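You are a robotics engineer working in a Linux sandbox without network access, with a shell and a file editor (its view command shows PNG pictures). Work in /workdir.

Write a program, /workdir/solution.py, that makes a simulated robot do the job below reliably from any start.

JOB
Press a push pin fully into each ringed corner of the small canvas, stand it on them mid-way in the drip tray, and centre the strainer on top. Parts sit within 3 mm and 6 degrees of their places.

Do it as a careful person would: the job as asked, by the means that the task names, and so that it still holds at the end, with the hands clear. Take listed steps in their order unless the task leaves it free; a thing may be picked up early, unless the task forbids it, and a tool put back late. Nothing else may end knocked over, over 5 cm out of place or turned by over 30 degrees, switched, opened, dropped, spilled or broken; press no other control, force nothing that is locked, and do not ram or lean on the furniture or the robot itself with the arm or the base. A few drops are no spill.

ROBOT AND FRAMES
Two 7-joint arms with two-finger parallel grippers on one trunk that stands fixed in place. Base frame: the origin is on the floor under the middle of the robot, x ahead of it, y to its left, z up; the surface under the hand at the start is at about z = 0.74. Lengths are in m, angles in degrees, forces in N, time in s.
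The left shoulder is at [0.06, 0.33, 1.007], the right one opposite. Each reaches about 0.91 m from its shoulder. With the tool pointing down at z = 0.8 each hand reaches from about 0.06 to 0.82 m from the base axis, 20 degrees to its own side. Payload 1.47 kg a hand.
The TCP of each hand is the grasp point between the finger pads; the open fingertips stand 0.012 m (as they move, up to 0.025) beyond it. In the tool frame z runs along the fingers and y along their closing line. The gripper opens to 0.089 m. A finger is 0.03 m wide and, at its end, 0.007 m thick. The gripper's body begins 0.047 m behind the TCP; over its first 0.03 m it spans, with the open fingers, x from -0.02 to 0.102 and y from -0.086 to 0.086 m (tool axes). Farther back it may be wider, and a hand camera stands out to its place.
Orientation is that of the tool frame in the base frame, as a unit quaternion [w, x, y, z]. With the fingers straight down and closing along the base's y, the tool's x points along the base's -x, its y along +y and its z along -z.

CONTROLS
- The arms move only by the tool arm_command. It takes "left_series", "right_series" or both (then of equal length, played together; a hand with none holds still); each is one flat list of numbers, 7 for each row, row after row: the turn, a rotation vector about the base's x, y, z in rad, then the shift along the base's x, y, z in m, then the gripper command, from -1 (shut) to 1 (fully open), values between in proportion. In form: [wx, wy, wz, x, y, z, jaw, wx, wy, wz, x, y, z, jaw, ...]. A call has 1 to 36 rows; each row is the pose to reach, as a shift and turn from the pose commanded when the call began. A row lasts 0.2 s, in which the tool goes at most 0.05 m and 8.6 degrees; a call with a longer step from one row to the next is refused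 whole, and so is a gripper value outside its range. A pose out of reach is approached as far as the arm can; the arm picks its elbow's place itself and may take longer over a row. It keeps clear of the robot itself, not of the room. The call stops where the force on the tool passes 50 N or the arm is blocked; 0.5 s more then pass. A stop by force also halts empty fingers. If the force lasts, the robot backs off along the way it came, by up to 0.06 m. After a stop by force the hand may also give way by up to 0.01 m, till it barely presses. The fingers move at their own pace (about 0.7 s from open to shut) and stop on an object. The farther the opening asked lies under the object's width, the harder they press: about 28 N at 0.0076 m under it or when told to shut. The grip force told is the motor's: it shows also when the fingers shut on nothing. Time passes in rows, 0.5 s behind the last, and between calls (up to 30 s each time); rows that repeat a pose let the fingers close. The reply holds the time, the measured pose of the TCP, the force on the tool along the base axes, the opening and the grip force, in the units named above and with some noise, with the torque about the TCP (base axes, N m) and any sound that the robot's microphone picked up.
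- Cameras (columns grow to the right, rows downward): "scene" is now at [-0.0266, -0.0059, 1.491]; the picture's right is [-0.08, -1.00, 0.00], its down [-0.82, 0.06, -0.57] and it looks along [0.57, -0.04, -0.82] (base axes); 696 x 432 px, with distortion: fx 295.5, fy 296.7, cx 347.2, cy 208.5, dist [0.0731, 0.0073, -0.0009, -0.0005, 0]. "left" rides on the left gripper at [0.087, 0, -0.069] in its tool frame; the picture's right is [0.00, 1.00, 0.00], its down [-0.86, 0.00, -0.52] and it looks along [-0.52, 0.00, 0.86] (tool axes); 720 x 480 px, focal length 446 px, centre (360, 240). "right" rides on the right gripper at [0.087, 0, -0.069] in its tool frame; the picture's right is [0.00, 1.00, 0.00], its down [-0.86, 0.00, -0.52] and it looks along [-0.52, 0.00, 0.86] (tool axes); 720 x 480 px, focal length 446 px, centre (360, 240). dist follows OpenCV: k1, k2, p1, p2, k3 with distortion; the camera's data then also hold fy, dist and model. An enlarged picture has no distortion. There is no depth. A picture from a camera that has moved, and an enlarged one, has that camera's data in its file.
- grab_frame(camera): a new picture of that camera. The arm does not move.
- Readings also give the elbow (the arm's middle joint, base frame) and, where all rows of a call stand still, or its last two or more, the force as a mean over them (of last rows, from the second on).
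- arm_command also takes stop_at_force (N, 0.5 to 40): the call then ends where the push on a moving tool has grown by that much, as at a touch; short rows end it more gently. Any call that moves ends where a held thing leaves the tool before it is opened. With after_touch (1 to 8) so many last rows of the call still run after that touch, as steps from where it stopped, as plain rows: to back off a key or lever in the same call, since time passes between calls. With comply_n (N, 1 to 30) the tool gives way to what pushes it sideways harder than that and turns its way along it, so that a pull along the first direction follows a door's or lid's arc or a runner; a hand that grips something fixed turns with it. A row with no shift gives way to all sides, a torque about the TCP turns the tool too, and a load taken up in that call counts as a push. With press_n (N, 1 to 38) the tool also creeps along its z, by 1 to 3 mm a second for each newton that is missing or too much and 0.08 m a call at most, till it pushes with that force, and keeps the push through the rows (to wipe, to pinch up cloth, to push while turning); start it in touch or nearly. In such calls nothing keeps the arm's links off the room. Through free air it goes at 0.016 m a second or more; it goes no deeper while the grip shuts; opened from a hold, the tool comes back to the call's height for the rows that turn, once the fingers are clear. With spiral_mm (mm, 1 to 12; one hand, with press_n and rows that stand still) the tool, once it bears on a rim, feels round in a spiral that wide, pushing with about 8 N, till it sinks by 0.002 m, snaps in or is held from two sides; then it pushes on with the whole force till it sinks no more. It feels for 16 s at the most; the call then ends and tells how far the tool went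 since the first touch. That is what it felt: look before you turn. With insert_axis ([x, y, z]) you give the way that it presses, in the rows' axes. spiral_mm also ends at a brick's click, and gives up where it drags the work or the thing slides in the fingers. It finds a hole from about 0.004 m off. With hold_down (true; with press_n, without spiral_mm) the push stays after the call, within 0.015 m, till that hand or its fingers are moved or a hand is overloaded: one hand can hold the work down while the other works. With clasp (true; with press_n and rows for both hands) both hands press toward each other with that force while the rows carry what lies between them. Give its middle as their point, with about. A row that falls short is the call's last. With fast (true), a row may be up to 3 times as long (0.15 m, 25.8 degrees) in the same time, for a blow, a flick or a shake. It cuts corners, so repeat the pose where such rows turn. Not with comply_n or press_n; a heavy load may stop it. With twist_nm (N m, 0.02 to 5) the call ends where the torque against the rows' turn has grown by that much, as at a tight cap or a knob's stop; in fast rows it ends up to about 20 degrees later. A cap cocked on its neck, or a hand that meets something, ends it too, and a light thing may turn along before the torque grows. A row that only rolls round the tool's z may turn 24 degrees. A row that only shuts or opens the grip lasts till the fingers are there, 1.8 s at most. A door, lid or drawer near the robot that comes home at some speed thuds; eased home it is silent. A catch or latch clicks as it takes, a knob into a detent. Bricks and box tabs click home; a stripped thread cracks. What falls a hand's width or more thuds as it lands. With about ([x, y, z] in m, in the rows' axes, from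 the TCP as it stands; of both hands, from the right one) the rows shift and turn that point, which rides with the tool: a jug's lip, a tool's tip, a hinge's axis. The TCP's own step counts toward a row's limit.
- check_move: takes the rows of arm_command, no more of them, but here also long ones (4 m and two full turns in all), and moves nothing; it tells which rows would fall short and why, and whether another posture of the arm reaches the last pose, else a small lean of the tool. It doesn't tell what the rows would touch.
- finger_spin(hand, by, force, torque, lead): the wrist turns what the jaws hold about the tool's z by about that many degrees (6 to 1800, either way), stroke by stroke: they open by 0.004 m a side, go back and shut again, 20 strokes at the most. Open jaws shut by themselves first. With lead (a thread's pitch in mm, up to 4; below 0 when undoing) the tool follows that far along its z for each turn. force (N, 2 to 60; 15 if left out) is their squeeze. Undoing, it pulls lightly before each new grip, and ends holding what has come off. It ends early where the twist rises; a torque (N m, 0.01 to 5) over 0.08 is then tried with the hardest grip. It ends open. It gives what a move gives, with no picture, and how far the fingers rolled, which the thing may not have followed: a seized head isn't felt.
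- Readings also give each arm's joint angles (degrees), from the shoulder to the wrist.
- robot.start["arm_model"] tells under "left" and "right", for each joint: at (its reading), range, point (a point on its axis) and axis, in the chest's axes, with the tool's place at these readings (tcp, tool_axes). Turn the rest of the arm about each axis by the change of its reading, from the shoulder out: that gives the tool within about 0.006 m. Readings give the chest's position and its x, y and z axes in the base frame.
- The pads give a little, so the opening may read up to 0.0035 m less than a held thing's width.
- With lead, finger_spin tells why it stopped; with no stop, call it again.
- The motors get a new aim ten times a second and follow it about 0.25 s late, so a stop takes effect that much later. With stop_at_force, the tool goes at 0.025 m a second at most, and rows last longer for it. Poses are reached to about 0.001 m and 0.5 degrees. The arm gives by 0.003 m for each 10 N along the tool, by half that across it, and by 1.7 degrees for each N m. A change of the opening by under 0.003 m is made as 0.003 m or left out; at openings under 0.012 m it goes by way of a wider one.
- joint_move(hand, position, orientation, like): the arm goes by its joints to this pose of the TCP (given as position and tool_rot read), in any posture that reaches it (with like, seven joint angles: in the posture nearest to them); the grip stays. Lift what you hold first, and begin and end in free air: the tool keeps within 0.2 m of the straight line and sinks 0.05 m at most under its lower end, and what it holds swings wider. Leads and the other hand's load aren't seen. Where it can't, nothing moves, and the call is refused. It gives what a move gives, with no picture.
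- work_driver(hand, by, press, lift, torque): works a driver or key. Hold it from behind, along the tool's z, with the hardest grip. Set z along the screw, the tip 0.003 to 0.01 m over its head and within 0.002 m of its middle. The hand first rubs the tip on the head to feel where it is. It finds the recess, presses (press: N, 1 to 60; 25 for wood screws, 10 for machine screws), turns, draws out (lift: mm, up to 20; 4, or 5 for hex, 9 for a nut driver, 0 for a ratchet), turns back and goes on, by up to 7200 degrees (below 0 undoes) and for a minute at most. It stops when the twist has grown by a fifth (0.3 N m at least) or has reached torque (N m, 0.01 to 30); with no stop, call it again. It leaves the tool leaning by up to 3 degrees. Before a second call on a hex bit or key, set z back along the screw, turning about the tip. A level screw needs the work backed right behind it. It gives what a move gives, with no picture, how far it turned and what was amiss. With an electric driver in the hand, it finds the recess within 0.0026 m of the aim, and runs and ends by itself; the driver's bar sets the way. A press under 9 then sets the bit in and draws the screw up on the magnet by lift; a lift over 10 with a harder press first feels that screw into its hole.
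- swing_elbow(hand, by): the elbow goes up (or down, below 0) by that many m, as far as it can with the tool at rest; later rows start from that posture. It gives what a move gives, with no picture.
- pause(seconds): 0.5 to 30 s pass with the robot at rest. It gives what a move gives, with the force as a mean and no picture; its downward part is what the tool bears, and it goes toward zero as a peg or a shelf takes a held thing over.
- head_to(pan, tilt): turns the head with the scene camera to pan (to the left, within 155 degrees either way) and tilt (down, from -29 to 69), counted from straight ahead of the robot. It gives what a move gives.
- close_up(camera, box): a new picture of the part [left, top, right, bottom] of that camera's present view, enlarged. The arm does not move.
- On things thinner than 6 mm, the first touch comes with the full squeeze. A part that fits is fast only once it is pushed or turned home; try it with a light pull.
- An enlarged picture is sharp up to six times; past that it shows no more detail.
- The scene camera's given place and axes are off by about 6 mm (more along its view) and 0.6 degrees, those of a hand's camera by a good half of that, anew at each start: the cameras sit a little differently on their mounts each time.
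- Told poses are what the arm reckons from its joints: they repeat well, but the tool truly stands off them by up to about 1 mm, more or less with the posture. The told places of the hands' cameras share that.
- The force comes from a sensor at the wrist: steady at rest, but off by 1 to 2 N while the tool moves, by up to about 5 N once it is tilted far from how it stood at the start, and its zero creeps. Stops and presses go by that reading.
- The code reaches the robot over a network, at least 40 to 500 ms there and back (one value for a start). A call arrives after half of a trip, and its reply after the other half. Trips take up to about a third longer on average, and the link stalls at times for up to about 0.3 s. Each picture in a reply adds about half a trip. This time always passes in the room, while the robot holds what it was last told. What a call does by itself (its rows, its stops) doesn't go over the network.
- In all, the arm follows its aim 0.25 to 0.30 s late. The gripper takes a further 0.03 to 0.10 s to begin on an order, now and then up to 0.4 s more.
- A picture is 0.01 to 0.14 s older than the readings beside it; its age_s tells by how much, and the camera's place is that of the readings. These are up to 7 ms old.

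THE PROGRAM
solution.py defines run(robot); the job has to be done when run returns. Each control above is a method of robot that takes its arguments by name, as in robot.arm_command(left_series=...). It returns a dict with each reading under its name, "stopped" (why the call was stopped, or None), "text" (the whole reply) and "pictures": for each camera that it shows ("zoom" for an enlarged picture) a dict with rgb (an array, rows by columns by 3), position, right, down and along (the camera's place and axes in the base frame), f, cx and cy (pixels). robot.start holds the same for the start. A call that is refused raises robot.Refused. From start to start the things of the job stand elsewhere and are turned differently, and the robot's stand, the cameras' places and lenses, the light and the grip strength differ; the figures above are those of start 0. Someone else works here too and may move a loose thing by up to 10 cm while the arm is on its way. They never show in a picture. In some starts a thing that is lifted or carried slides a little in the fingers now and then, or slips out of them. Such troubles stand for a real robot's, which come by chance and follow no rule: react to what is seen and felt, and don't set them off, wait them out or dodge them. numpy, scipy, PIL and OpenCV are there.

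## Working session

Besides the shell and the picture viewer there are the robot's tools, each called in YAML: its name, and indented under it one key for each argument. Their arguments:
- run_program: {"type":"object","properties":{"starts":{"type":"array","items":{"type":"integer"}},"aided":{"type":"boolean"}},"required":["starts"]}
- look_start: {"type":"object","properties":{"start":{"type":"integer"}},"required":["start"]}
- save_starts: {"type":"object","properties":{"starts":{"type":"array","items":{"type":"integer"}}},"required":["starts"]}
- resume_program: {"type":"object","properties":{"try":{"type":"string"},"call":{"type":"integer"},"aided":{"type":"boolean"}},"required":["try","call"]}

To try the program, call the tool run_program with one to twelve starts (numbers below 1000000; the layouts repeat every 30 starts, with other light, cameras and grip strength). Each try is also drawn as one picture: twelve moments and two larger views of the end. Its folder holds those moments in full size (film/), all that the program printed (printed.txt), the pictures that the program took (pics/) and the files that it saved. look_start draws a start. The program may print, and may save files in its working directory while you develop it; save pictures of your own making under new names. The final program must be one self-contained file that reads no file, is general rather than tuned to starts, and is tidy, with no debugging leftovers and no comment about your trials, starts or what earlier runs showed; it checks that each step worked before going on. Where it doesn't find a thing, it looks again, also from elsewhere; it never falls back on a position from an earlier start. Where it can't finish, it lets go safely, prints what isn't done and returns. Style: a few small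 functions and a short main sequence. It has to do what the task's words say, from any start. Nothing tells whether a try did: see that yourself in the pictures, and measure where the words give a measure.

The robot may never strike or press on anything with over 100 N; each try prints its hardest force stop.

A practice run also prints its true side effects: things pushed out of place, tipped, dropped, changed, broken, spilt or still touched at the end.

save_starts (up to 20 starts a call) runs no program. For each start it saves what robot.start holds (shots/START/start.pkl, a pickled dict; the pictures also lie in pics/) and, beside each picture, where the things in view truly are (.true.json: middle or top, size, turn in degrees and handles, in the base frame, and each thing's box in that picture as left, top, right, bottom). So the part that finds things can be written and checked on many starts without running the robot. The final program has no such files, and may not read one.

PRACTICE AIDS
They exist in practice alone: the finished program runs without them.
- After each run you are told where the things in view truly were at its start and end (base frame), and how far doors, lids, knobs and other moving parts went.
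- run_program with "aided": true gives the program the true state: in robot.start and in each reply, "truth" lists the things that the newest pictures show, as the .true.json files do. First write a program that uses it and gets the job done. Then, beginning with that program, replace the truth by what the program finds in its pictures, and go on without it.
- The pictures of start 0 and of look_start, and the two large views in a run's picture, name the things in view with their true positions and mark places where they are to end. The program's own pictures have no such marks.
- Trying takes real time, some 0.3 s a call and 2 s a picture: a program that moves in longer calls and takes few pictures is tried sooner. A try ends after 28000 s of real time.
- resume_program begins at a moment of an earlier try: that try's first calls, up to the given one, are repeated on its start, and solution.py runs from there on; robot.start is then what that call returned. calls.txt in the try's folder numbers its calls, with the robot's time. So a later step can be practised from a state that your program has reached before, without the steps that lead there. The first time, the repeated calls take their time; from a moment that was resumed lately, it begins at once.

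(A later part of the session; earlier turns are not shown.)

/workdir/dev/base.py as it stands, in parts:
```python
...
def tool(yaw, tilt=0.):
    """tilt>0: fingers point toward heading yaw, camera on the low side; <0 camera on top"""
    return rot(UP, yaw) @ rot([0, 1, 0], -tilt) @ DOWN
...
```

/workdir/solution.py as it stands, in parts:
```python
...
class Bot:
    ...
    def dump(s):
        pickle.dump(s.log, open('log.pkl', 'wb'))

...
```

View /workdir/dev/m.png

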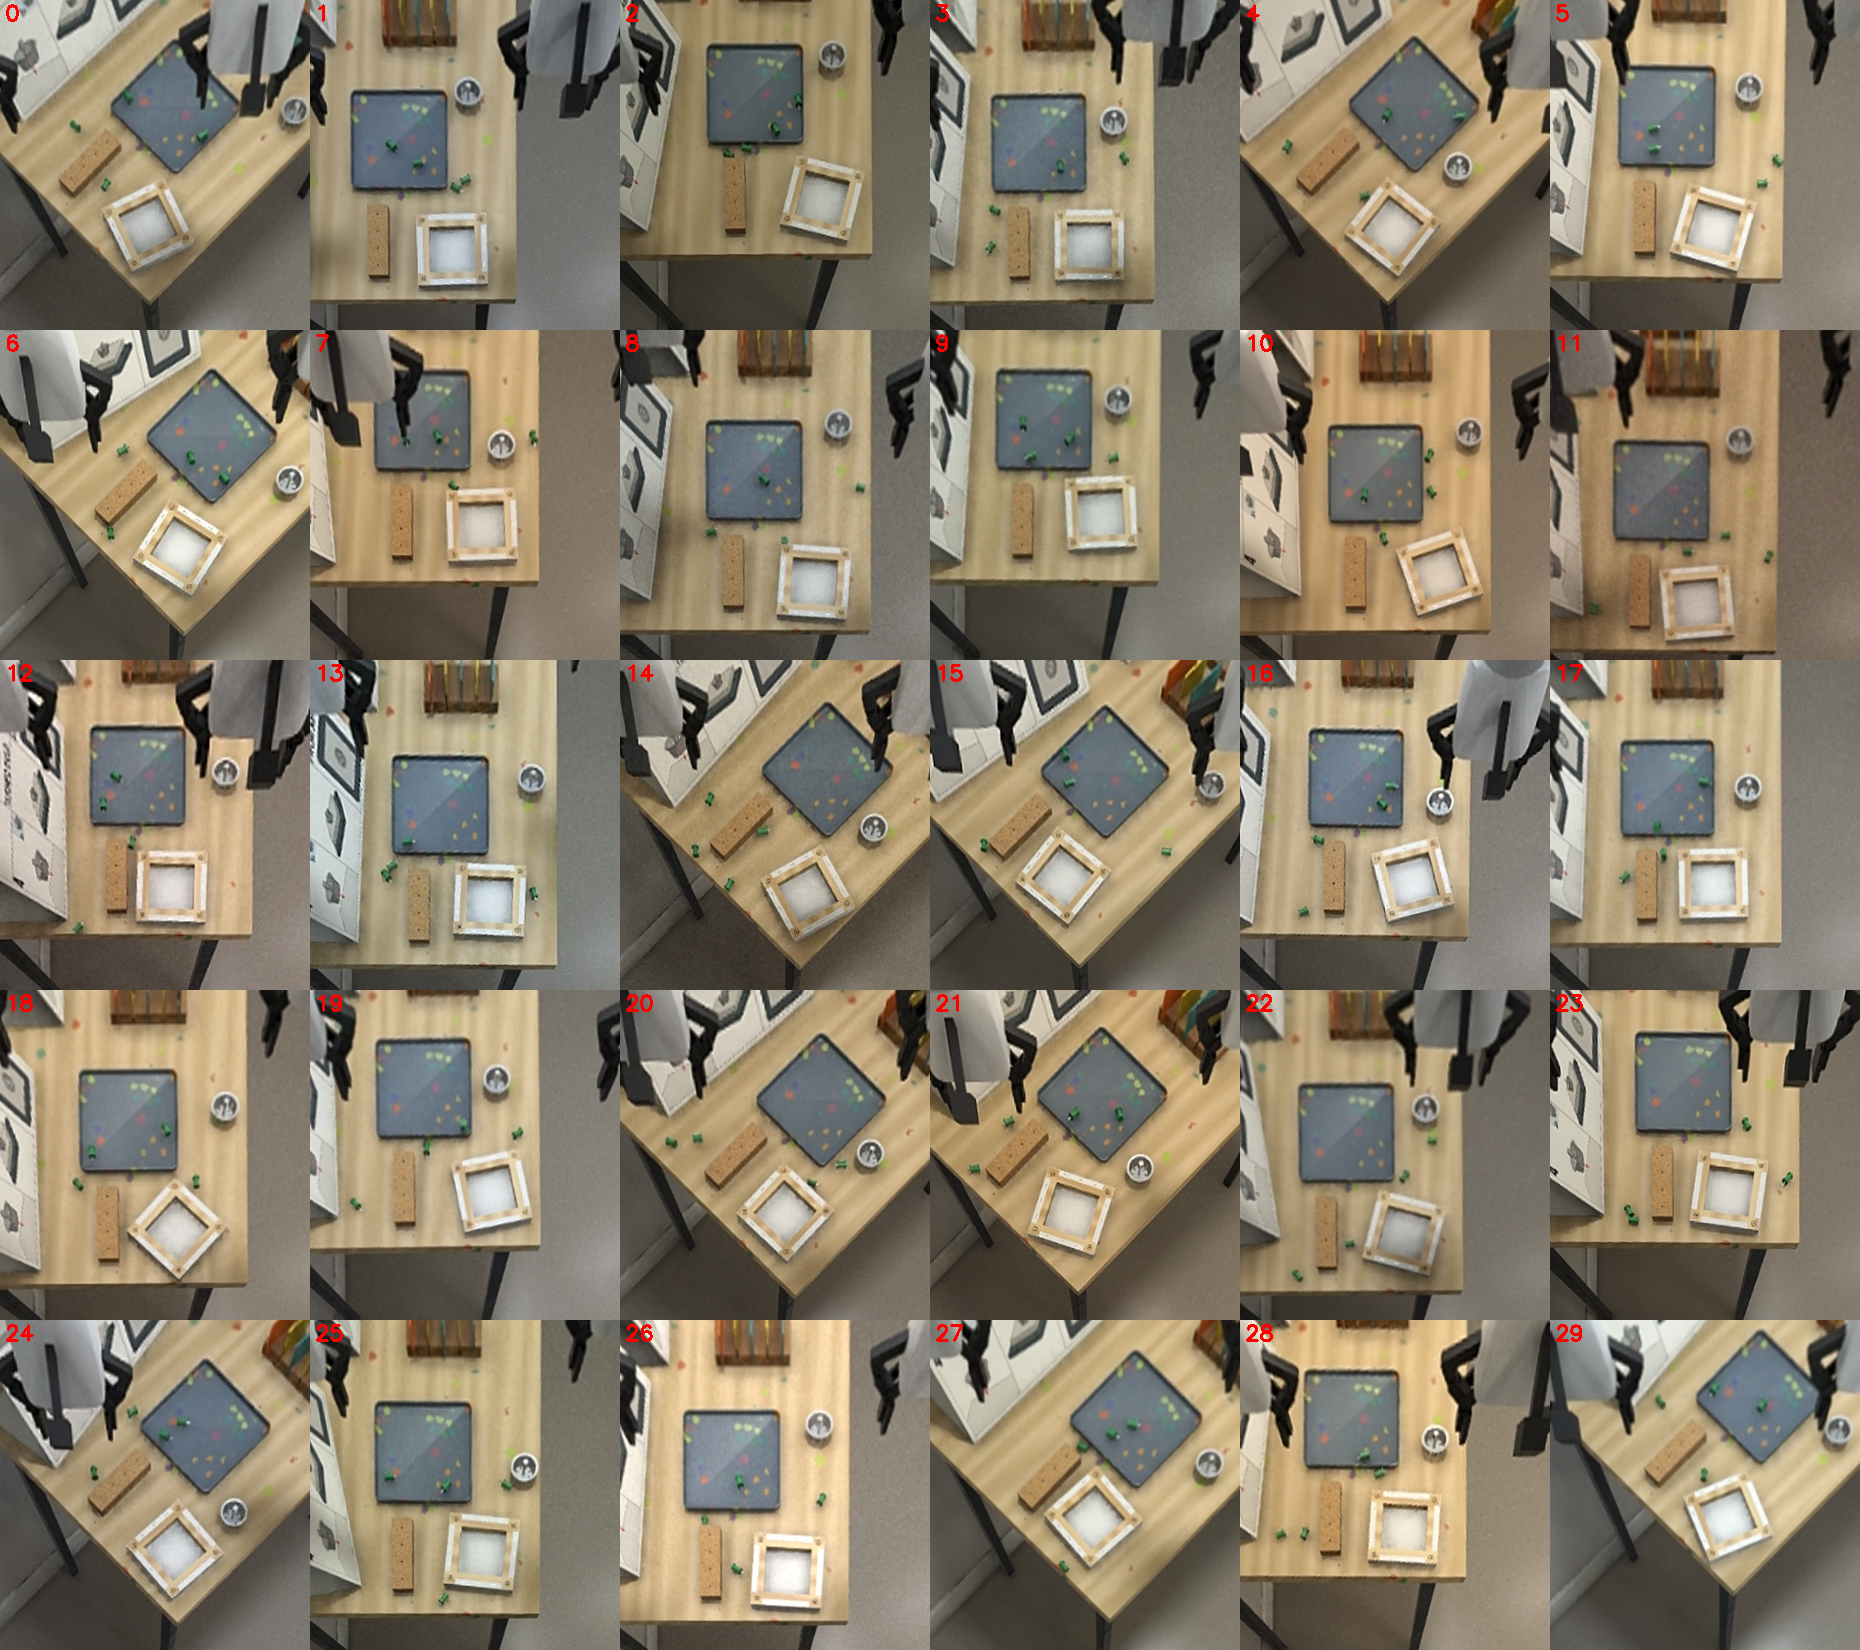

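```bash
cd /workdir; mkdir -p src; cat > src/10_head.py <<'E'
"""Press four push pins into a canvas, stand it in the drip tray and put the strainer on top."""
from dataclasses import dataclass, field

import cv2
import numpy as np
from scipy import ndimage
from scipy.optimize import least_squares
from scipy.spatial.transform import Rotation

HANDS = ("left", "right")
SIDE = {"left": 1.0, "right": -1.0}
SHOULDER = {hand: np.array([0.06, 0.33 * SIDE[hand], 1.007]) for hand in HANDS}
CAMERA_IN_TOOL = np.array([0.087, 0.0, -0.069])
CAMERA_TILT = 31.2
FULL_OPENING = 0.089
FINGER_HALF, FINGER_THICK, TIP = 0.015, 0.007, 0.025
TABLE = 0.74
UP = np.array([0.0, 0.0, 1.0])


class Trouble(Exception):
    """A step did not work out."""


# ---------------------------------------------------------------- geometry

def unit(v):
    return np.asarray(v, float) / np.linalg.norm(v, axis=-1, keepdims=True)


def turn(axis, degrees):
    return Rotation.from_rotvec(unit(axis) * np.radians(degrees)).as_matrix()


def level(degrees):
    """The horizontal unit vector with this heading."""
    return np.array([np.cos(np.radians(degrees)), np.sin(np.radians(degrees)), 0.0])


def heading(v):
    return np.degrees(np.arctan2(v[1], v[0]))


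def angle(a, b):
    return np.degrees(np.arccos(np.clip(unit(a) @ unit(b), -1, 1)))


def wrap(degrees, period=360):
    return (degrees + period / 2) % period - period / 2


def at_height(p, z):
    return np.array([p[0], p[1], z])


def swing(a, b):
    """The shortest rotation that takes direction a to direction b."""
    axis = np.cross(a, b)
    return turn(axis, angle(a, b)) if np.linalg.norm(axis) > 1e-9 else np.eye(3)


def frame(z, x):
    """Axes with this z and with x as near to the given one as can be."""
    z = unit(z)
    y = unit(np.cross(z, x))
    return np.column_stack([np.cross(y, z), y, z])


def pointing(camera_heading, lean=0.0):
    """Tool axes: fingers down, leaning by `lean` toward the side where the camera stands out."""
    out = level(camera_heading)
    return frame(np.sin(np.radians(lean)) * out - np.cos(np.radians(lean)) * UP, out + 1e-3 * lean * UP)


def other(hand):
    return HANDS[1 - HANDS.index(hand)]


def bearing(hand, p):
    return heading(p - SHOULDER[hand])


def stretch(hand, p, axes):
    """How far the wrist is from the shoulder at this pose; the arm is straight at 0.649 m."""
    back = SHOULDER[hand] - (p - 0.247 * axes[:, 2])
    along = back @ axes[:, 2]
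    return np.hypot(along, np.linalg.norm(back - along * axes[:, 2]) - 0.076)

E
cat > src/20_robot.py <<'E'

# ---------------------------------------------------------------- the robot

class View:
    """A picture with its camera's place and axes (right, down, along)."""

    def __init__(self, picture, correction=np.zeros(6)):
        self.picture = picture
        self.rgb = picture["rgb"].astype(np.float32)
        axes = Rotation.from_matrix(np.column_stack([picture[k] for k in ("right", "down", "along")]))
        self.place = picture["position"] + axes.apply(correction[:3])
        self.axes = (axes * Rotation.from_rotvec(correction[3:])).as_matrix()
        self.focal = picture["f"]
        self.centre = np.array([picture["cx"], picture["cy"]]) - 0.5

    def pixel(self, points):
        local = (points - self.place) @ self.axes
        return self.centre + self.focal * local[..., :2] / np.maximum(local[..., 2:], 1e-3)

    def ray(self, pixels):
        flat = (np.asarray(pixels, float) - self.centre) / self.focal
        return flat @ self.axes[:, :2].T + self.axes[:, 2]

    def on_level(self, pixels, z):
        ray = self.ray(pixels)
        return self.place + ray * (z - self.place[2]) / ray[..., 2:]

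    def sample(self, image, points):
        """The image's values where these points are seen; NaN outside of the picture."""
        u, v = np.moveaxis(self.pixel(points).astype(np.float32), -1, 0)
        return cv2.remap(image, u, v, cv2.INTER_LINEAR, borderValue=(np.nan,) * 3)


class Body:
    """Absolute motions, grips and pictures on top of the robot's controls."""

    def __init__(self, robot):
        self.robot = robot
        self.told = dict(robot.start)
        self.opening = {hand: FULL_OPENING for hand in HANDS}
        self.correction = {hand: np.zeros(6) for hand in HANDS}

    def call(self, control, **arguments):
        reply = getattr(self.robot, control)(**arguments)
        self.told.update(reply)
        return reply

    def pose(self, hand):
        w, x, y, z = self.told[hand + "_tool_rot"]
        return np.array(self.told[hand + "_position"]), Rotation.from_quat([x, y, z, w]).as_matrix()

    def width(self, hand):
        return self.told[hand + "_gripper_width"]

    def play(self, paths, **options):
        """Follows {hand: [(place, axes, opening), ...]}; returns why it stopped, if it did."""
        length = max(map(len, paths.values()))
        for first in range(0, length, 36):
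            series = {}
            for hand, path in paths.items():
                p0, axes0 = self.pose(hand)
                rows = []
                for p, axes, opening in (path + path[-1:] * length)[first:min(first + 36, length)]:
                    rows += [*Rotation.from_matrix(axes @ axes0.T).as_rotvec(), *(p - p0),
                             2 * opening / FULL_OPENING - 1]
                    self.opening[hand] = opening
                series[hand + "_series"] = [float(value) for value in rows]
            stopped = self.call("arm_command", **series, **options)["stopped"]
            if stopped:
                return stopped
        return None

    def line(self, hand, p, axes=None, speed=0.15):
        """A straight path to this pose, on which the last joint stays within its range."""
        p0, axes0 = self.pose(hand)
        axes = axes0 if axes is None else axes
        leans = [Rotation.from_matrix(swing(-UP, a[:, 2])) for a in (axes0, axes)]
        start, end = (heading(lean.inv().apply(a[:, 0])) for lean, a in zip(leans, (axes0, axes)))
        roll = wrap(end - start)
        twist = SIDE[hand] * self.told[hand + "_joint angles"][6]
        twist += roll - (bearing(hand, p) - bearing(hand, p0))
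        if abs(roll) > 25 and abs(twist) > 185:
            roll -= 360 * np.sign(twist)
        lean0, lean1 = (lean.as_rotvec() for lean in leans)
        degrees = abs(roll) * 1.25 + np.degrees(np.linalg.norm(lean1 - lean0))
        steps = int(max(np.linalg.norm(p - p0) / (0.2 * speed), degrees / 8.4)) + 1
        return [(p0 + s * (p - p0),
                 Rotation.from_rotvec(lean0 + s * (lean1 - lean0)).as_matrix() @ pointing(start + s * roll),
                 self.opening[hand]) for s in np.arange(1, steps + 1) / steps]

    def go(self, hand, p, axes=None, speed=0.15):
        self.go_both({hand: (p, axes)}, speed)

    def go_both(self, goals, speed=0.15):
        """Moves the hands to {hand: (place, axes)} and checks that they arrive."""
        for _ in range(3):
            paths = {hand: self.line(hand, p, axes, speed) for hand, (p, axes) in goals.items()}
            goals = {hand: path[-1][:2] for hand, path in paths.items()}
            stopped = self.play(paths)
            if all(self.is_at(hand, *goal) for hand, goal in goals.items()):
                return
            if stopped and "force" in stopped:
                break
        raise Trouble(f"a hand did not get to its place ({stopped or 'out of reach'})")

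    def is_at(self, hand, p, axes):
        now, now_axes = self.pose(hand)
        return (np.linalg.norm(now - p) < 0.002
                and Rotation.from_matrix(axes @ now_axes.T).magnitude() < np.radians(1.2))

    def shift(self, hand, by, speed=0.1):
        self.go(hand, self.pose(hand)[0] + by, speed=speed)

    def feel(self, hand, by, force, speed=0.012):
        """Moves straight until the push has grown by this force; tells whether it did."""
        return bool(self.play({hand: self.line(hand, self.pose(hand)[0] + by, speed=speed)},
                              stop_at_force=force))

    def grip(self, hand, opening):
        self.play({hand: [(*self.pose(hand), opening)] * 2})
        return self.width(hand)

    def look(self, hand, at=None, zoom=6.0):
        """A picture from this hand's camera; with `at`, enlarged around that point."""
        if at is None:
            picture = self.call("grab_frame", camera=hand)["pictures"][hand]
        else:
            p, axes = self.pose(hand)
            tilt = np.radians(CAMERA_TILT)
            along = axes @ [-np.sin(tilt), 0, np.cos(tilt)]
            wide = View(dict(rgb=np.zeros(0), position=p + axes @ CAMERA_IN_TOOL, along=along,
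                             right=axes[:, 1], down=np.cross(along, axes[:, 1]),
                             **{k: self.robot.start["pictures"][hand][k] for k in ("f", "cx", "cy")}),
                        self.correction[hand])
            size = np.array(self.robot.start["pictures"][hand]["rgb"].shape[1::-1])
            half = size / 2 / zoom
            middle = np.clip(wide.pixel(at), half, size - half)
            box = [int(round(value)) for value in (*(middle - half), *(middle + half))]
            picture = self.call("close_up", camera=hand, box=box)["pictures"]["zoom"]
        return View(picture, self.correction[hand])


def camera_pose(target, distance, camera_heading, lean=CAMERA_TILT):
    """The tool's pose at which its camera looks at the target from this distance."""
    axes = pointing(camera_heading, lean)
    along = pointing(camera_heading, lean - CAMERA_TILT)[:, 2]
    return target - distance * along - axes @ CAMERA_IN_TOOL, axes


def park_pose(hand):
    return np.array([0.34, 0.33 * SIDE[hand], 1.08]), pointing(0)

E
cat > dev/dbg.py <<'E'

import pickle as _pk
def show(b, h, tag=''):
    L = b.told
    print(tag, h, 't', L['time_s'], L[h + '_position'], 'F', L[h + '_contact_force'], 'w', L[h + '_gripper_width'], L[h + '_finger_force'], 'q', [round(q) for q in L[h + '_joint angles']], 'stop', L['stopped'], [l for l in L['text'].split('\n') if not l.startswith(('left_','right_','chest','head','time_s','left joints','right joints','truth'))])
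def truth(b, name):
    return [t for t in b.told['truth'] if name in t['name']]
E
cat > dev/e2.py <<'E'

def run(robot):
    b = Body(robot)
    T = {}
    def seen():
        tr = b.told['truth']
        for t in (tr['things'] if isinstance(tr, dict) else tr): T[(t['name'], tuple(t['centre']))] = t
    seen()
    meta = {}
    def look(h, tag, at=None, zoom=6):
        v = b.look(h, at, zoom); seen(); meta[tag] = (h, v.picture, at); return v
    b.go_both({h: (at_height(b.pose(h)[0], 1.09), None) for h in HANDS})
    b.go_both({'left': park_pose('left'), 'right': camera_pose(np.array([.42, 0, TABLE]), .42, 0)})
    show(b, 'left'); show(b, 'right')
    look('right', 'survey0')
    b.go('right', *camera_pose(np.array([.68, -0.05, TABLE]), .42, 0)); look('right', 'survey1')
    cv = np.array([t for t in T.values() if 'white canvas' in t['name']][0]['centre'])
    cv[2] = .757
    for h in ('right', 'left'):
        if h == 'left':
            b.go_both({'right': park_pose('right'), 'left': camera_pose(np.array([.55, .15, TABLE]), .42, 0)}); look('left', 'survey2')
        for k, (rel, lean) in enumerate([(0, 45), (80, 10), (-80, 10)]):
            b.go(h, *camera_pose(cv, .26, bearing(h, cv) + rel, lean)); show(b, h)
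            look(h, f'cal{h}{k}')
    pins = [np.array(t['centre']) for t in T.values() if 'pin' in t['name']]
    cur = 'left'
    for i, P in enumerate(sorted(pins, key=lambda p: -p[1])):
        h = 'left' if P[1] > 0 else 'right'
        for k, (rel, lean) in enumerate([(0, 45), (0, 15)]):
            goal = {h: camera_pose(P, .22, bearing(h, P) + rel, lean)}
            if h != cur: b.go(cur, *park_pose(cur)); cur = h
            b.go_both(goal)
            look(h, f'pin{i}_{k}', P)
        look(h, f'pinwide{i}')
    if cur != 'right': b.go(cur, *park_pose(cur))
    for n, d, z in (('tray', .33, None), ('strainer', .24, 4)):
        P = np.array([t for t in T.values() if n in t['name']][0]['centre'])
        b.go('right', *camera_pose(P, d, bearing('right', P))); look('right', n, P if z else None, z)
    b.go('right', *camera_pose(P, d, bearing('right', P), 75)); look('right', 'strainer2', P, 4)
    for k,(h,p,at) in meta.items(): p['rgb']=cv2.imencode('.png',p['rgb'])[1]
    _pk.dump((meta, list(T.values())), open('data.pkl', 'wb'))
E
cat src/10_head.py src/20_robot.py dev/dbg.py dev/e2.py > solution.py
```

```text
(no output)
```

run_program:
  starts: [0,2,17,19]
  aided: true

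```text
start 0: the program crashed; ended at 82 s after 47 calls; force stops 0; side effects: none; picture: runs/006_start0/film.png
truly, at the start (base frame, m): small white canvas middle [0.416, 0.024, 0.748], turned -154.0 degrees; pouring strainer middle [0.657, -0.296, 0.757], turned 119.0 degrees; large push pin middle [0.692, 0.063, 0.751], turned 120.0 degrees; large push pin middle [0.614, -0.099, 0.751], turned -146.0 degrees; large push pin middle [0.635, 0.179, 0.747], turned 140.0 degrees; large push pin middle [0.513, 0.114, 0.747], turned -121.0 degrees; cork block middle [0.553, 0.15, 0.75], turned -45.0 degrees; drip tray middle [0.677, -0.038, 0.747], turned -45.0 degrees; medium divider middle [0.776, -0.291, 0.775], turned -45.0 degrees
truly, at the end (base frame, m): small white canvas middle [0.416, 0.024, 0.748], turned -154.0 degrees; pouring strainer middle [0.657, -0.296, 0.757], turned 119.0 degrees; large push pin middle [0.692, 0.063, 0.751], turned 120.0 degrees; large push pin middle [0.614, -0.099, 0.751], turned -146.0 degrees; large push pin middle [0.635, 0.179, 0.747], turned 140.0 degrees; large push pin middle [0.513, 0.114, 0.747], turned -121.0 degrees; medium divider middle [0.776, -0.291, 0.775], turned -45.0 degrees; short divider middle [0.799, -0.269, 0.775], turned -45.0 degrees; medium divider middle [0.822, -0.246, 0.775], turned -45.0 degrees; slotted block middle [0.822, -0.246, 0.751], turned -45.0 degrees; drip tray middle [0.677, -0.038, 0.747], turned -45.0 degrees; short divider middle [0.844, -0.224, 0.775], turned -45.0 degrees; long divider middle [0.867, -0.201, 0.775], turned -45.0 degrees; split cup body middle [0.952, -0.334, 0.777], turned -45.0 degrees; cork block middle [0.553, 0.15, 0.75], turned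 -45.0 degrees
 left t 8.5 [0.3402, 0.3305, 1.0798] F [0.6, -0.8, 0.2] w 0.0887 0.1 q [22, -41, -14, 132, -10, 88, 11] stop None []
 right t 8.5 [0.3816, -0.0002, 1.0559] F [0.4, -0.4, -0.1] w 0.0887 0.0 q [15, -22, 36, 129, -14, 50, 58] stop None []
 right t 14.8 [0.3613, -0.0289, 0.8999] F [-0.1, -0.4, -0.2] w 0.0887 0.0 q [58, -12, -9, 168, 12, -22, -10] stop None []
 right t 19.4 [0.4049, 0.0411, 0.9156] F [0.2, 0.0, -0.2] w 0.0887 0.3 q [62, 10, -20, 115, 16, 56, -91] stop None []
 right t 25.9 [0.4329, 0.0122, 0.9173] F [-0.1, -0.1, 0.0] w 0.0887 0.1 q [84, 12, -39, 115, -3, 55, 82] stop None []
 left t 32.9 [0.3592, 0.0729, 0.8995] F [-0.6, -1.1, 0.4] w 0.0887 0.0 q [26, -19, 9, 174, -17, -22, 14] stop None []
 left t 37.5 [0.4319, 0.0365, 0.9166] F [0.3, -0.6, 0.1] w 0.0887 0.0 q [25, 3, 17, 123, -14, 53, 90] stop None []
 left t 44.2 [0.4063, 0.007, 0.9163] F [0.2, -0.6, 0.6] w 0.0887 0.1 q [18, 3, 21, 123, 11, 53, -88] stop None []
Traceback (most recent call last):
  File "solution.py", line 286, in run
    b.go('right', *camera_pose(P, d, bearing('right', P), 75)); look('right', 'strainer2', P, 4)
    ~~~~^^^^^^^^^^^^^^^^^^^^^^^^^^^^^^^^^^^^^^^^^^^^^^^^^^^^^^
  File "solution.py", line 180, in go
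    self.go_both({hand: (p, axes)}, speed)
    ~~~~~~~~~~~~^^^^^^^^^^^^^^^^^^^^^^^^^^
  File "solution.py", line 192, in go_both
    raise Trouble(f"a hand did not get to its place ({stopped or 'out of reach'})")
<run_path>.Trouble: a hand did not get to its place (out of reach)

start 2: the program crashed; ended at 82 s after 38 calls; force stops 0; side effects: pressed on wallx+ with the arm or base; picture: runs/006_start2/film.png
truly, at the start (base frame, m): small white canvas middle [0.476, -0.091, 0.748], turned -15.0 degrees; pouring strainer middle [0.778, -0.115, 0.757], turned -131.0 degrees; large push pin middle [0.632, 0.011, 0.751], turned 116.0 degrees; large push pin middle [0.589, 0.067, 0.747], turned 163.0 degrees; large push pin middle [0.579, 0.115, 0.747], turned -31.0 degrees; large push pin middle [0.685, -0.041, 0.751], turned 98.0 degrees; canvas leaflet middle [0.636, 0.345, 0.873], turned -11.0 degrees; cork block middle [0.485, 0.097, 0.75], turned 0.0 degrees; drip tray middle [0.705, 0.052, 0.747], turned 0.0 degrees
truly, at the end (base frame, m): small white canvas middle [0.476, -0.091, 0.748], turned -15.0 degrees; pouring strainer middle [0.778, -0.115, 0.757], turned -131.0 degrees; large push pin middle [0.632, 0.011, 0.751], turned 116.0 degrees; large push pin middle [0.589, 0.067, 0.747], turned 163.0 degrees; large push pin middle [0.579, 0.115, 0.747], turned -31.0 degrees; large push pin middle [0.685, -0.041, 0.751], turned 98.0 degrees; cork block middle [0.485, 0.097, 0.75], turned 0.0 degrees; canvas leaflet middle [0.636, 0.345, 0.873], turned -11.0 degrees; drip tray middle [0.705, 0.052, 0.747], turned 0.0 degrees
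 left t 8.6 [0.3401, 0.3294, 1.0804] F [0.1, 0.0, 0.1] w 0.0889 0.0 q [-4, -39, 3, 132, 2, 87, -2] stop None []
 right t 8.6 [0.3817, 0.0003, 1.0558] F [-0.9, -1.3, 0.4] w 0.0889 0.0 q [52, -17, 4, 128, -31, 55, 71] stop None []
 right t 15.3 [0.4108, -0.1282, 0.8985] F [-0.4, -1.8, -0.6] w 0.0889 0.1 q [-13, -18, 29, 170, -42, -25, 35] stop None []
 right t 20.4 [0.469, -0.0721, 0.9158] F [0.3, 0.2, 0.1] w 0.0889 0.0 q [24, 34, 5, 79, -172, -66, 94] stop None []
 right t 28.3 [0.4889, -0.1068, 0.9172] F [-0.1, -0.1, 0.4] w 0.0889 0.0 q [59, 40, -45, 80, -160, -68, -115] stop None []
 left t 43.5 [0.4232, -0.0378, 0.9] F [-0.2, 0.6, 0.1] w 0.0889 0.1 q [20, 4, 29, 151, 12, -20, -10] stop None []
 left t 49.2 [0.492, -0.0792, 0.9151] F [0.0, 0.2, 0.1] w 0.0889 0.1 q [94, 43, -64, 92, 31, 66, 60] stop None []
 left t 56.0 [0.4646, -0.1079, 0.9174] F [-0.1, 0.1, 0.1] w 0.0889 0.0 q [66, 28, -27, 91, 25, 64, -95] stop None []
Traceback (most recent call last):
  File "solution.py", line 278, in run
    if h != cur: b.go(cur, *park_pose(cur)); cur = h
                 ~~~~^^^^^^^^^^^^^^^^^^^^^^
  File "solution.py", line 180, in go
    self.go_both({hand: (p, axes)}, speed)
    ~~~~~~~~~~~~^^^^^^^^^^^^^^^^^^^^^^^^^^
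  File "solution.py", line 192, in go_both
    raise Trouble(f"a hand did not get to its place ({stopped or 'out of reach'})")
<run_path>.Trouble: a hand did not get to its place (stopped in row 2 (left hand): the arm was blocked (forearm on something outside); the commanded pose is now the measured one)

start 17: the program crashed; ended at 54 s after 26 calls; force stops 0; side effects: none; picture: runs/006_start17/film.png
truly, at the start (base frame, m): small white canvas middle [0.438, 0.0, 0.748], turned 1.0 degrees; pouring strainer middle [0.645, -0.076, 0.757], turned 110.0 degrees; large push pin middle [0.455, 0.2, 0.747], turned 46.0 degrees; large push pin middle [0.666, 0.017, 0.751], turned 169.0 degrees; large push pin middle [0.567, 0.124, 0.753], turned -90.0 degrees; large push pin middle [0.506, 0.11, 0.754], turned -12.0 degrees; canvas leaflet middle [0.578, 0.383, 0.873], turned -2.0 degrees; cork block middle [0.435, 0.147, 0.75], turned 0.0 degrees; drip tray middle [0.655, 0.102, 0.747], turned 0.0 degrees
truly, at the end (base frame, m): small white canvas middle [0.438, 0.0, 0.748], turned 1.0 degrees; pouring strainer middle [0.645, -0.076, 0.757], turned 110.0 degrees; large push pin middle [0.455, 0.2, 0.747], turned 46.0 degrees; large push pin middle [0.666, 0.017, 0.751], turned 169.0 degrees; large push pin middle [0.567, 0.124, 0.753], turned -90.0 degrees; large push pin middle [0.506, 0.11, 0.754], turned -12.0 degrees; cork block middle [0.435, 0.147, 0.75], turned 0.0 degrees; canvas leaflet middle [0.578, 0.383, 0.873], turned -2.0 degrees; drip tray middle [0.655, 0.102, 0.747], turned 0.0 degrees
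 left t 8.0 [0.3405, 0.3302, 1.0809] F [0.0, 0.2, 0.5] w 0.0888 0.1 q [-18, -40, 12, 132, 7, 88, -9] stop None []
 right t 8.0 [0.3808, 0.0001, 1.0562] F [0.8, 0.1, -0.3] w 0.0888 0.0 q [15, -22, 36, 129, -14, 50, 59] stop None []
 right t 13.5 [0.3815, -0.05, 0.8991] F [0.9, -0.8, -0.5] w 0.0888 0.1 q [54, -12, -10, 168, 8, -22, -8] stop None []
 right t 17.9 [0.4272, 0.0188, 0.9164] F [0.2, -0.2, 0.3] w 0.0888 0.1 q [63, 10, -25, 115, 17, 56, -92] stop None []
 right t 23.9 [0.4538, -0.0133, 0.9166] F [0.3, 0.0, -0.2] w 0.0888 0.1 q [86, 12, -46, 116, -2, 54, 81] stop None []
 left t 30.1 [0.3814, 0.049, 0.8983] F [-0.6, -0.5, -0.3] w 0.0888 0.0 q [71, -12, -23, 168, 22, -24, -19] stop None []
 left t 34.5 [0.4539, 0.0128, 0.9163] F [-0.3, 0.1, 0.2] w 0.0888 0.1 q [-69, -29, 103, 115, 22, 57, 64] stop None []
 left t 40.8 [0.4276, -0.0173, 0.9166] F [0.4, 0.4, 0.0] w 0.0888 0.1 q [-99, -12, 136, 115, 22, 57, -96] stop None []
Traceback (most recent call last):
  File "solution.py", line 279, in run
    b.go_both(goal)
    ~~~~~~~~~^^^^^^
  File "solution.py", line 192, in go_both
    raise Trouble(f"a hand did not get to its place ({stopped or 'out of reach'})")
<run_path>.Trouble: a hand did not get to its place (stopped in row 1 (left hand): the arm was blocked (forearm on something outside); the commanded pose is now the measured one)

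start 19: the program crashed; ended at 70 s after 23 calls; force stops 0; side effects: pressed on wallx+ with the arm or base; picture: runs/006_start19/film.png
truly, at the start (base frame, m): small white canvas middle [0.476, -0.043, 0.748], turned 11.0 degrees; pouring strainer middle [0.712, -0.057, 0.757], turned -119.0 degrees; large push pin middle [0.603, -0.099, 0.747], turned 34.0 degrees; large push pin middle [0.571, 0.098, 0.747], turned 87.0 degrees; large push pin middle [0.61, 0.016, 0.758], turned -79.0 degrees; large push pin middle [0.454, 0.254, 0.747], turned 129.0 degrees; cork block middle [0.485, 0.147, 0.75], turned 0.0 degrees; canvas leaflet middle [0.639, 0.395, 0.873], turned 1.0 degrees
truly, at the end (base frame, m): small white canvas middle [0.476, -0.043, 0.748], turned 11.0 degrees; pouring strainer middle [0.712, -0.057, 0.757], turned -119.0 degrees; large push pin middle [0.603, -0.099, 0.747], turned 34.0 degrees; large push pin middle [0.571, 0.098, 0.747], turned 87.0 degrees; large push pin middle [0.61, 0.016, 0.758], turned -79.0 degrees; large push pin middle [0.454, 0.254, 0.747], turned 129.0 degrees; cork block middle [0.485, 0.147, 0.75], turned 0.0 degrees; canvas leaflet middle [0.639, 0.395, 0.873], turned 1.0 degrees; drip tray middle [0.705, 0.102, 0.747], turned 0.0 degrees
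 left t 8.3 [0.3399, 0.3296, 1.0804] F [0.1, -0.3, -0.2] w 0.0888 0.0 q [-11, -39, 7, 132, 5, 87, -6] stop None []
 right t 8.3 [0.3817, -0.0006, 1.0561] F [0.4, -0.1, -0.2] w 0.0888 0.0 q [55, -18, 1, 128, -31, 55, 71] stop None []
 right t 15.1 [0.4136, -0.0853, 0.8983] F [0.5, -0.6, 0.1] w 0.0888 0.1 q [-26, -16, 49, 164, -43, -27, 39] stop None []
 right t 20.4 [0.4677, -0.0252, 0.9168] F [-0.1, -0.2, -0.3] w 0.0888 0.1 q [-124, -47, 133, 72, -136, -78, 72] stop None []
 right t 28.5 [0.4906, -0.0575, 0.9164] F [0.0, 0.1, 0.0] w 0.0888 0.0 q [-119, -47, 132, 70, -156, -72, -116] stop None []
 left t 44.1 [0.4198, 0.0078, 0.8991] F [0.1, -0.2, -0.3] w 0.0888 0.0 q [55, -2, -13, 158, 1, -21, -1] stop None []
 left t 50.2 [0.4927, -0.0304, 0.9165] F [-0.2, 0.1, 0.1] w 0.0888 0.0 q [19, 21, 28, 101, -23, 61, 95] stop None []
 left t 57.0 [0.4653, -0.061, 0.9168] F [0.1, -0.2, -0.6] w 0.0888 0.1 q [-10, 34, 62, 100, -24, 62, -64] stop None []
Traceback (most recent call last):
  File "solution.py", line 279, in run
    b.go_both(goal)
    ~~~~~~~~~^^^^^^
  File "solution.py", line 192, in go_both
    raise Trouble(f"a hand did not get to its place ({stopped or 'out of reach'})")
<run_path>.Trouble: a hand did not get to its place (stopped in row 2 (left hand): the arm was blocked; the commanded pose is now the measured one)
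```

```bash
ls /workdir/runs
```

```text
002_start1
004_start0
005_start0
006_start0
006_start17
006_start19
006_start2
```

View /workdir/runs/006_start19/film.png

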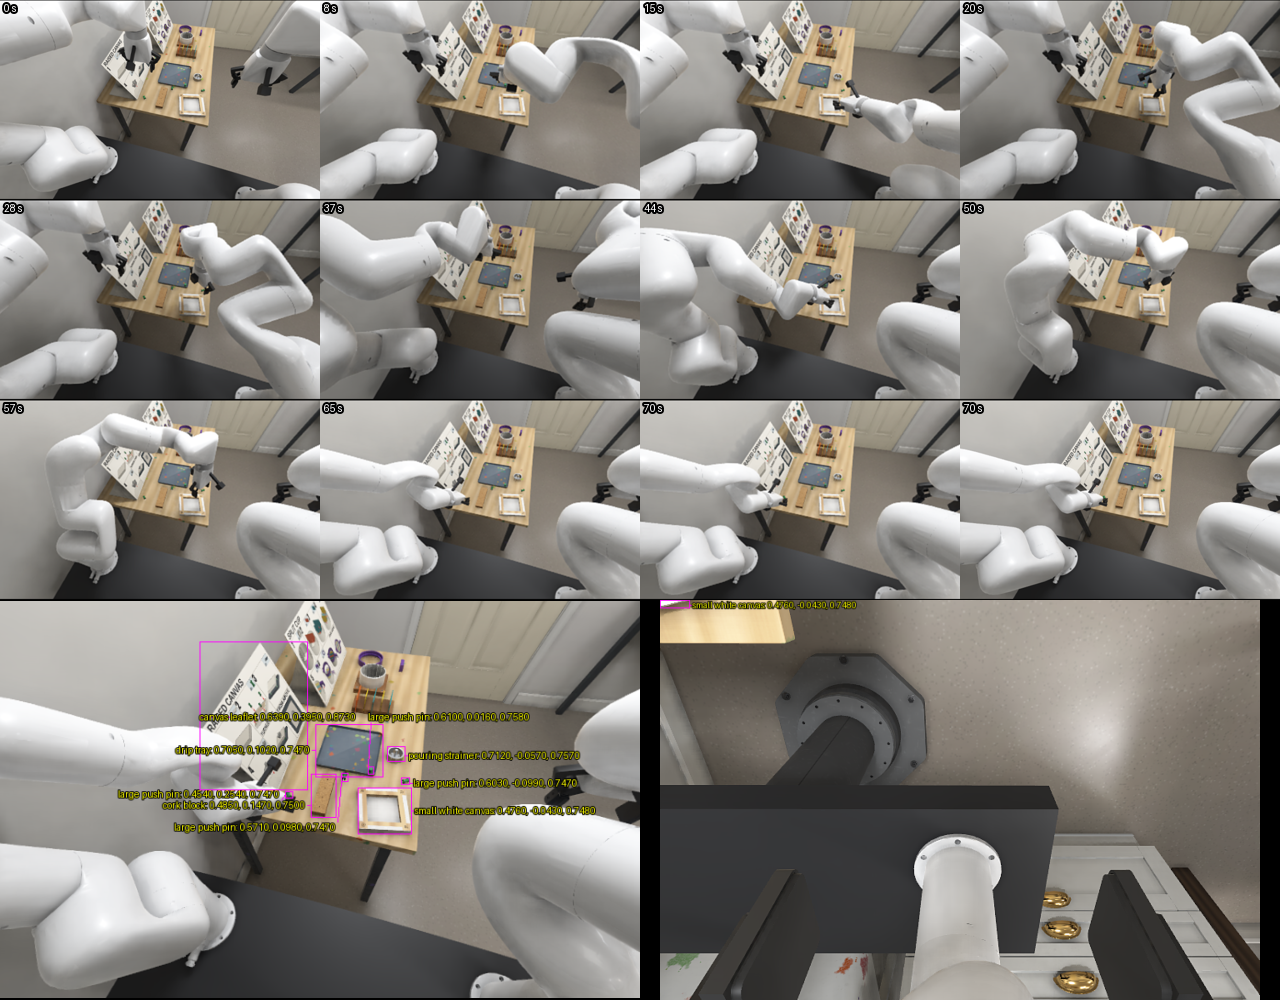

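```bash
cd /workdir; python3 - <<'E'
s=open('src/20_robot.py').read()
i=s.index('class Body:')
arm='''class Arm:
    """Kinematics of one arm, from the model that the robot gives."""

    def __init__(self, hand, start):
        model = start["arm_model"][hand]
        self.hand = hand
        self.zero = np.array(model["at"])
        self.limits = np.array(model["range"]).T + [[6], [-6]]
        self.points = np.array(model["point"] + [model["tcp"]]) + start["chest position"]
        self.joint_axes = unit(model["axis"])
        self.tool = Rotation.from_matrix(np.array(model["tool_axes"]).T).as_matrix()

    def chain(self, joints):
        """The joints' places with the TCP last, the joints' axes, and the tool's axes."""
        turns = Rotation.from_rotvec(self.joint_axes * np.radians(joints - self.zero)[:, None]).as_matrix()
        points, axes, total = [self.points[0]], [], np.eye(3)
        for k in range(7):
            axes.append(total @ self.joint_axes[k])
            total = total @ turns[k]
            points.append(points[-1] + total @ (self.points[k + 1] - self.points[k]))
        return np.array(points), np.array(axes), total @ self.tool

    def solve(self, p, tool):
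        """Joint angles for this pose with the elbow upright and the wrist bent, or None."""
        if stretch(self.hand, p, tool) > MAX_STRETCH:
            return None
        toward = bearing(self.hand, p - 0.247 * tool[:, 2])
        twist = wrap(heading(swing(tool[:, 2], -UP) @ tool[:, 0]) - toward)
        joints = np.array([-SIDE[self.hand] * toward, 10, 0, 100, 0, 70, SIDE[self.hand] * twist])
        for step in range(40):
            points, axes, now = self.chain(joints)
            error = np.r_[p - points[-1], 0.3 * Rotation.from_matrix(tool @ now.T).as_rotvec()]
            if step > 5 and np.abs(error).max() < 3e-4:
                sound = joints[5] > 18 and joints[3] < 165 and abs(points[3, 1]) < MAX_ELBOW_Y
                return joints if sound else None
            jacobian = np.vstack([np.cross(axes, points[-1] - points[:7]).T, 0.3 * axes.T])
            wanted = np.radians(np.clip(joints, *self.limits) - joints)
            firmness = np.where(np.abs(joints - self.limits).min(0) < 0.01, 3.0, 0.004)
            wanted[2], firmness[2] = -np.radians(joints[2]), 0.008
            change = np.linalg.lstsq(np.vstack([jacobian, np.diag(firmness)]),
                                     np.r_[error, firmness * wanted], rcond=None)[0]
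            joints = np.clip(joints + np.degrees(change) / max(1, np.abs(change).max() / 0.4), *self.limits)
        return None


'''
s=s[:i]+arm+s[i:]
s=s.replace('''        self.opening = {hand: FULL''','''        self.arms = {hand: Arm(hand, robot.start) for hand in HANDS}
        self.opening = {hand: FULL''')
i=s.index('    def line(self'); j=s.index('    def is_at(')
s=s[:i]+'''    def line(self, hand, p, axes=None, speed=0.15):
        """The straight path to this pose."""
        p0, axes0 = self.pose(hand)
        spin = Rotation.from_matrix((axes0 if axes is None else axes) @ axes0.T).as_rotvec()
        steps = int(max(np.linalg.norm(p - p0) / (0.2 * speed), np.degrees(np.linalg.norm(spin)) / 7)) + 1
        return [(p0 + s * (p - p0), Rotation.from_rotvec(s * spin).as_matrix() @ axes0, self.opening[hand])
                for s in np.arange(1, steps + 1) / steps]

    def go(self, hand, p, axes=None, speed=0.15):
        """A short straight move, checked for arrival."""
        axes = self.pose(hand)[1] if axes is None else axes
        for _ in range(3):
            stopped = self.play({hand: self.line(hand, p, axes, speed)})
            if self.is_at(hand, p, axes):
                return
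            if stopped:
                break
        raise Trouble(f"the {hand} hand did not get to its place ({stopped or 'out of reach'})")

    def travel(self, hand, p, axes):
        """A long move by the joints through free air, which ends with the elbow upright."""
        joints = self.arms[hand].solve(p, axes)
        if joints is None:
            raise Trouble(f"the {hand} hand can't reach its place")
        x, y, z, w = Rotation.from_matrix(axes).as_quat()
        self.call("joint_move", hand=hand, position=p.tolist(), orientation=[w, x, y, z], like=joints.tolist())
        if not self.is_at(hand, p, axes):
            self.go(hand, p, axes)

'''+s[j:]
s=s.replace("np.array([0.34, 0.33 * SIDE[hand], 1.08])","np.array([0.31, 0.33 * SIDE[hand], 1.06])")
open('src/20_robot.py','w').write(s)
s=open('src/10_head.py').read()
s=s.replace("TABLE = 0.74\n","MAX_STRETCH = 0.643\nMAX_ELBOW_Y = 0.44\nTABLE = 0.74\n")
open('src/10_head.py','w').write(s)
E
cat > dev/lib.py <<'E'
import glob,pickle,json
for _f in sorted(glob.glob('/workdir/src/*.py')): exec(compile(open(_f).read(),_f,'exec'))
np.set_printoptions(precision=4,suppress=True,linewidth=170)
def start(s): return pickle.load(open(f'/workdir/shots/{s}/start.pkl','rb'))
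def loadpic(f):
    p=json.load(open(f[:-4]+'.json')); p={k:np.array(v) if isinstance(v,list) else v for k,v in p.items()}
    p['rgb']=cv2.imread(f)[...,::-1].copy(); return p
E
cat > dev/t1.py <<'E'
exec(open('dev/lib.py').read())
import time
st=start(0)
for h in HANDS:
    A=Arm(h,st)
    print(A.chain(A.zero)[2].round(2).tolist(), st[h+'_tool_rot'])
    t=time.time()
    for P in ([.31,.33*SIDE[h],1.06],[.3,.0,.8],[.3,.24*SIDE[h],.77],[.5,0,.77],[.7,.05*SIDE[h],.77]):
        P=np.array(P)
        for rel,lean in [(0,0),(0,31),(90,0),(178,0),(-178,0),(90,45),(-90,45)]:
            R=pointing(bearing(h,P)+rel,lean); q=A.solve(P,R)
            if h=='left' or rel==178: print(h,P,rel,lean,None if q is None else (q.round().tolist(),A.chain(q)[0][3].round(2)), round(stretch(h,P,R),3))
    print(time.time()-t)
E
python3 dev/t1.py
```

```text
[[-1.0, 0.0, 0.0], [0.0, 1.0, -0.0], [-0.0, -0.0, -1.0]] [0.0, 0.001, 1.0, 0.0]
left [0.31 0.33 1.06] 0 0 ([0.0, -46.0, 0.0, 139.0, -0.0, 87.0, 0.0], array([-0.11,  0.33,  1.25])) 0.347
left [0.31 0.33 1.06] 0 31 ([0.0, -78.0, 0.0, 162.0, -0.0, 65.0, 0.0], array([-0.22,  0.33,  1.12])) 0.233
left [0.31 0.33 1.06] 90 0 ([0.0, -46.0, 0.0, 139.0, -0.0, 87.0, 90.0], array([-0.11,  0.33,  1.25])) 0.347
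left [0.31 0.33 1.06] 178 0 ([-16.0, -47.0, 10.0, 139.0, 7.0, 87.0, 169.0], array([-0.11,  0.27,  1.25])) 0.347
left [0.31 0.33 1.06] -178 0 ([16.0, -47.0, -10.0, 139.0, -7.0, 87.0, -169.0], array([-0.11,  0.39,  1.25])) 0.347
left [0.31 0.33 1.06] 90 45 ([37.0, -33.0, 0.0, 138.0, -36.0, 103.0, 128.0], array([-0.03,  0.4 ,  1.28])) 0.335
left [0.31 0.33 1.06] -90 45 ([-37.0, -33.0, -0.0, 138.0, 36.0, 103.0, -127.0], array([-0.03,  0.26,  1.28])) 0.335
left [0.3 0.  0.8] 0 0 ([54.0, 6.0, 0.0, 142.0, -0.0, 33.0, 0.0], array([0.11, 0.26, 1.29])) 0.334
left [0.3 0.  0.8] 0 31 None 0.218
left [0.3 0.  0.8] 90 0 ([54.0, 6.0, 0.0, 142.0, -0.0, 33.0, 90.0], array([0.11, 0.26, 1.29])) 0.334
left [0.3 0.  0.8] 178 0 None 0.334
left [0.3 0.  0.8] -178 0 None 0.334
left [0.3 0.  0.8] 90 45 ([74.0, 18.0, -0.0, 130.0, -49.0, 62.0, 146.0], array([0.1 , 0.19, 1.27])) 0.371
left [0.3 0.  0.8] -90 45 ([34.0, 18.0, 0.0, 130.0, 49.0, 62.0, -146.0], array([0.18, 0.25, 1.27])) 0.371
left [0.3  0.24 0.77] 0 0 None 0.181
left [0.3  0.24 0.77] 0 31 None 0.091
left [0.3  0.24 0.77] 90 0 None 0.181
left [0.3  0.24 0.77] 178 0 None 0.181
left [0.3  0.24 0.77] -178 0 None 0.181
left [0.3  0.24 0.77] 90 45 ([49.0, 5.0, -0.0, 156.0, -49.0, 56.0, 160.0], array([0.11, 0.27, 1.29])) 0.244
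left [0.3  0.24 0.77] -90 45 ([-8.0, 5.0, 0.0, 156.0, 49.0, 56.0, -160.0], array([0.14, 0.34, 1.29])) 0.244
left [0.5  0.   0.77] 0 0 ([37.0, 31.0, 0.0, 109.0, -0.0, 40.0, 0.0], array([0.22, 0.21, 1.23])) 0.474
left [0.5  0.   0.77] 0 31 None 0.363
left [0.5  0.   0.77] 90 0 ([37.0, 31.0, 0.0, 109.0, -0.0, 40.0, 90.0], array([0.22, 0.21, 1.23])) 0.474
left [0.5  0.   0.77] 178 0 ([52.0, 32.0, -16.0, 109.0, 13.0, 40.0, 169.0], array([0.19, 0.18, 1.23])) 0.474
left [0.5  0.   0.77] -178 0 ([22.0, 32.0, 16.0, 109.0, -13.0, 40.0, -169.0], array([0.24, 0.24, 1.23])) 0.474
left [0.5  0.   0.77] 90 45 ([52.0, 41.0, -0.0, 98.0, -49.0, 66.0, 136.0], array([0.2 , 0.15, 1.19])) 0.505
left [0.5  0.   0.77] -90 45 ([22.0, 41.0, 0.0, 98.0, 49.0, 66.0, -136.0], array([0.28, 0.24, 1.19])) 0.505
left [0.7  0.05 0.77] 0 0 ([24.0, 61.0, 0.0, 56.0, -0.0, 63.0, 0.0], array([0.32, 0.22, 1.1 ])) 0.623
left [0.7  0.05 0.77] 0 31 None 0.51
left [0.7  0.05 0.77] 90 0 ([24.0, 61.0, 0.0, 56.0, -0.0, 63.0, 90.0], array([0.32, 0.22, 1.1 ])) 0.623
left [0.7  0.05 0.77] 178 0 ([35.0, 63.0, -22.0, 55.0, 22.0, 65.0, 169.0], array([0.3 , 0.18, 1.1 ])) 0.623
left [0.7  0.05 0.77] -178 0 ([12.0, 63.0, 22.0, 55.0, -22.0, 65.0, -169.0], array([0.33, 0.25, 1.1 ])) 0.623
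left [0.7  0.05 0.77] 90 45 None 0.647
left [0.7  0.05 0.77] -90 45 None 0.647
0.14123845100402832
[[-1.0, -0.0, -0.0], [-0.0, 1.0, -0.0], [0.0, -0.0, -1.0]] [0.0, 0.0, 1.0, 0.0]
right [ 0.31 -0.33  1.06] 178 0 ([16.0, -47.0, -10.0, 139.0, -7.0, 87.0, -169.0], array([-0.11, -0.39,  1.25])) 0.347
right [0.3 0.  0.8] 178 0 None 0.334
right [ 0.3  -0.24  0.77] 178 0 None 0.181
right [0.5  0.   0.77] 178 0 ([22.0, 32.0, 16.0, 109.0, -13.0, 41.0, -169.0], array([ 0.24, -0.24,  1.23])) 0.474
right [ 0.7  -0.05  0.77] 178 0 ([12.0, 63.0, 22.0, 55.0, -22.0, 65.0, -169.0], array([ 0.33, -0.25,  1.1 ])) 0.623
0.13191866874694824
```

```bash
cd /workdir; sed -i 's/joints\[5\] > 18 and joints\[3\] < 165/joints[5] > 15 and joints[3] < 168/' src/20_robot.py
cat > dev/e3.py <<'E'

def run(robot):
    b = Body(robot)
    for h in HANDS:
        b.go(h, at_height(b.pose(h)[0], 1.06)); b.travel(h, *park_pose(h)); show(b, h); print(b.arms[h].solve(*park_pose(h)).round())
    sc = robot.start['pictures']['scene']
    P = sc['position'] + sc['along'] * 0.62
    out = []
    for x, w in ((sc['along'], .089), (sc['along'], .02), (sc['down'], .02)):
        R = frame(-sc['right'], -x)
        P1 = P + R[:, 2] * .07
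        b.travel('right', P1, R); show(b, 'right'); print(b.arms['right'].solve(P1, R).round())
        b.grip('right', w)
        r = b.call('close_up', camera='scene', box=[347-87, 208-54, 347+87, 208+54])
        out.append((r['pictures']['zoom'], b.pose('right')))
    _pk.dump(out, open('data.pkl', 'wb'))
E
cat src/10_head.py src/20_robot.py dev/dbg.py dev/e3.py > solution.py
```

```text
(no output)
```

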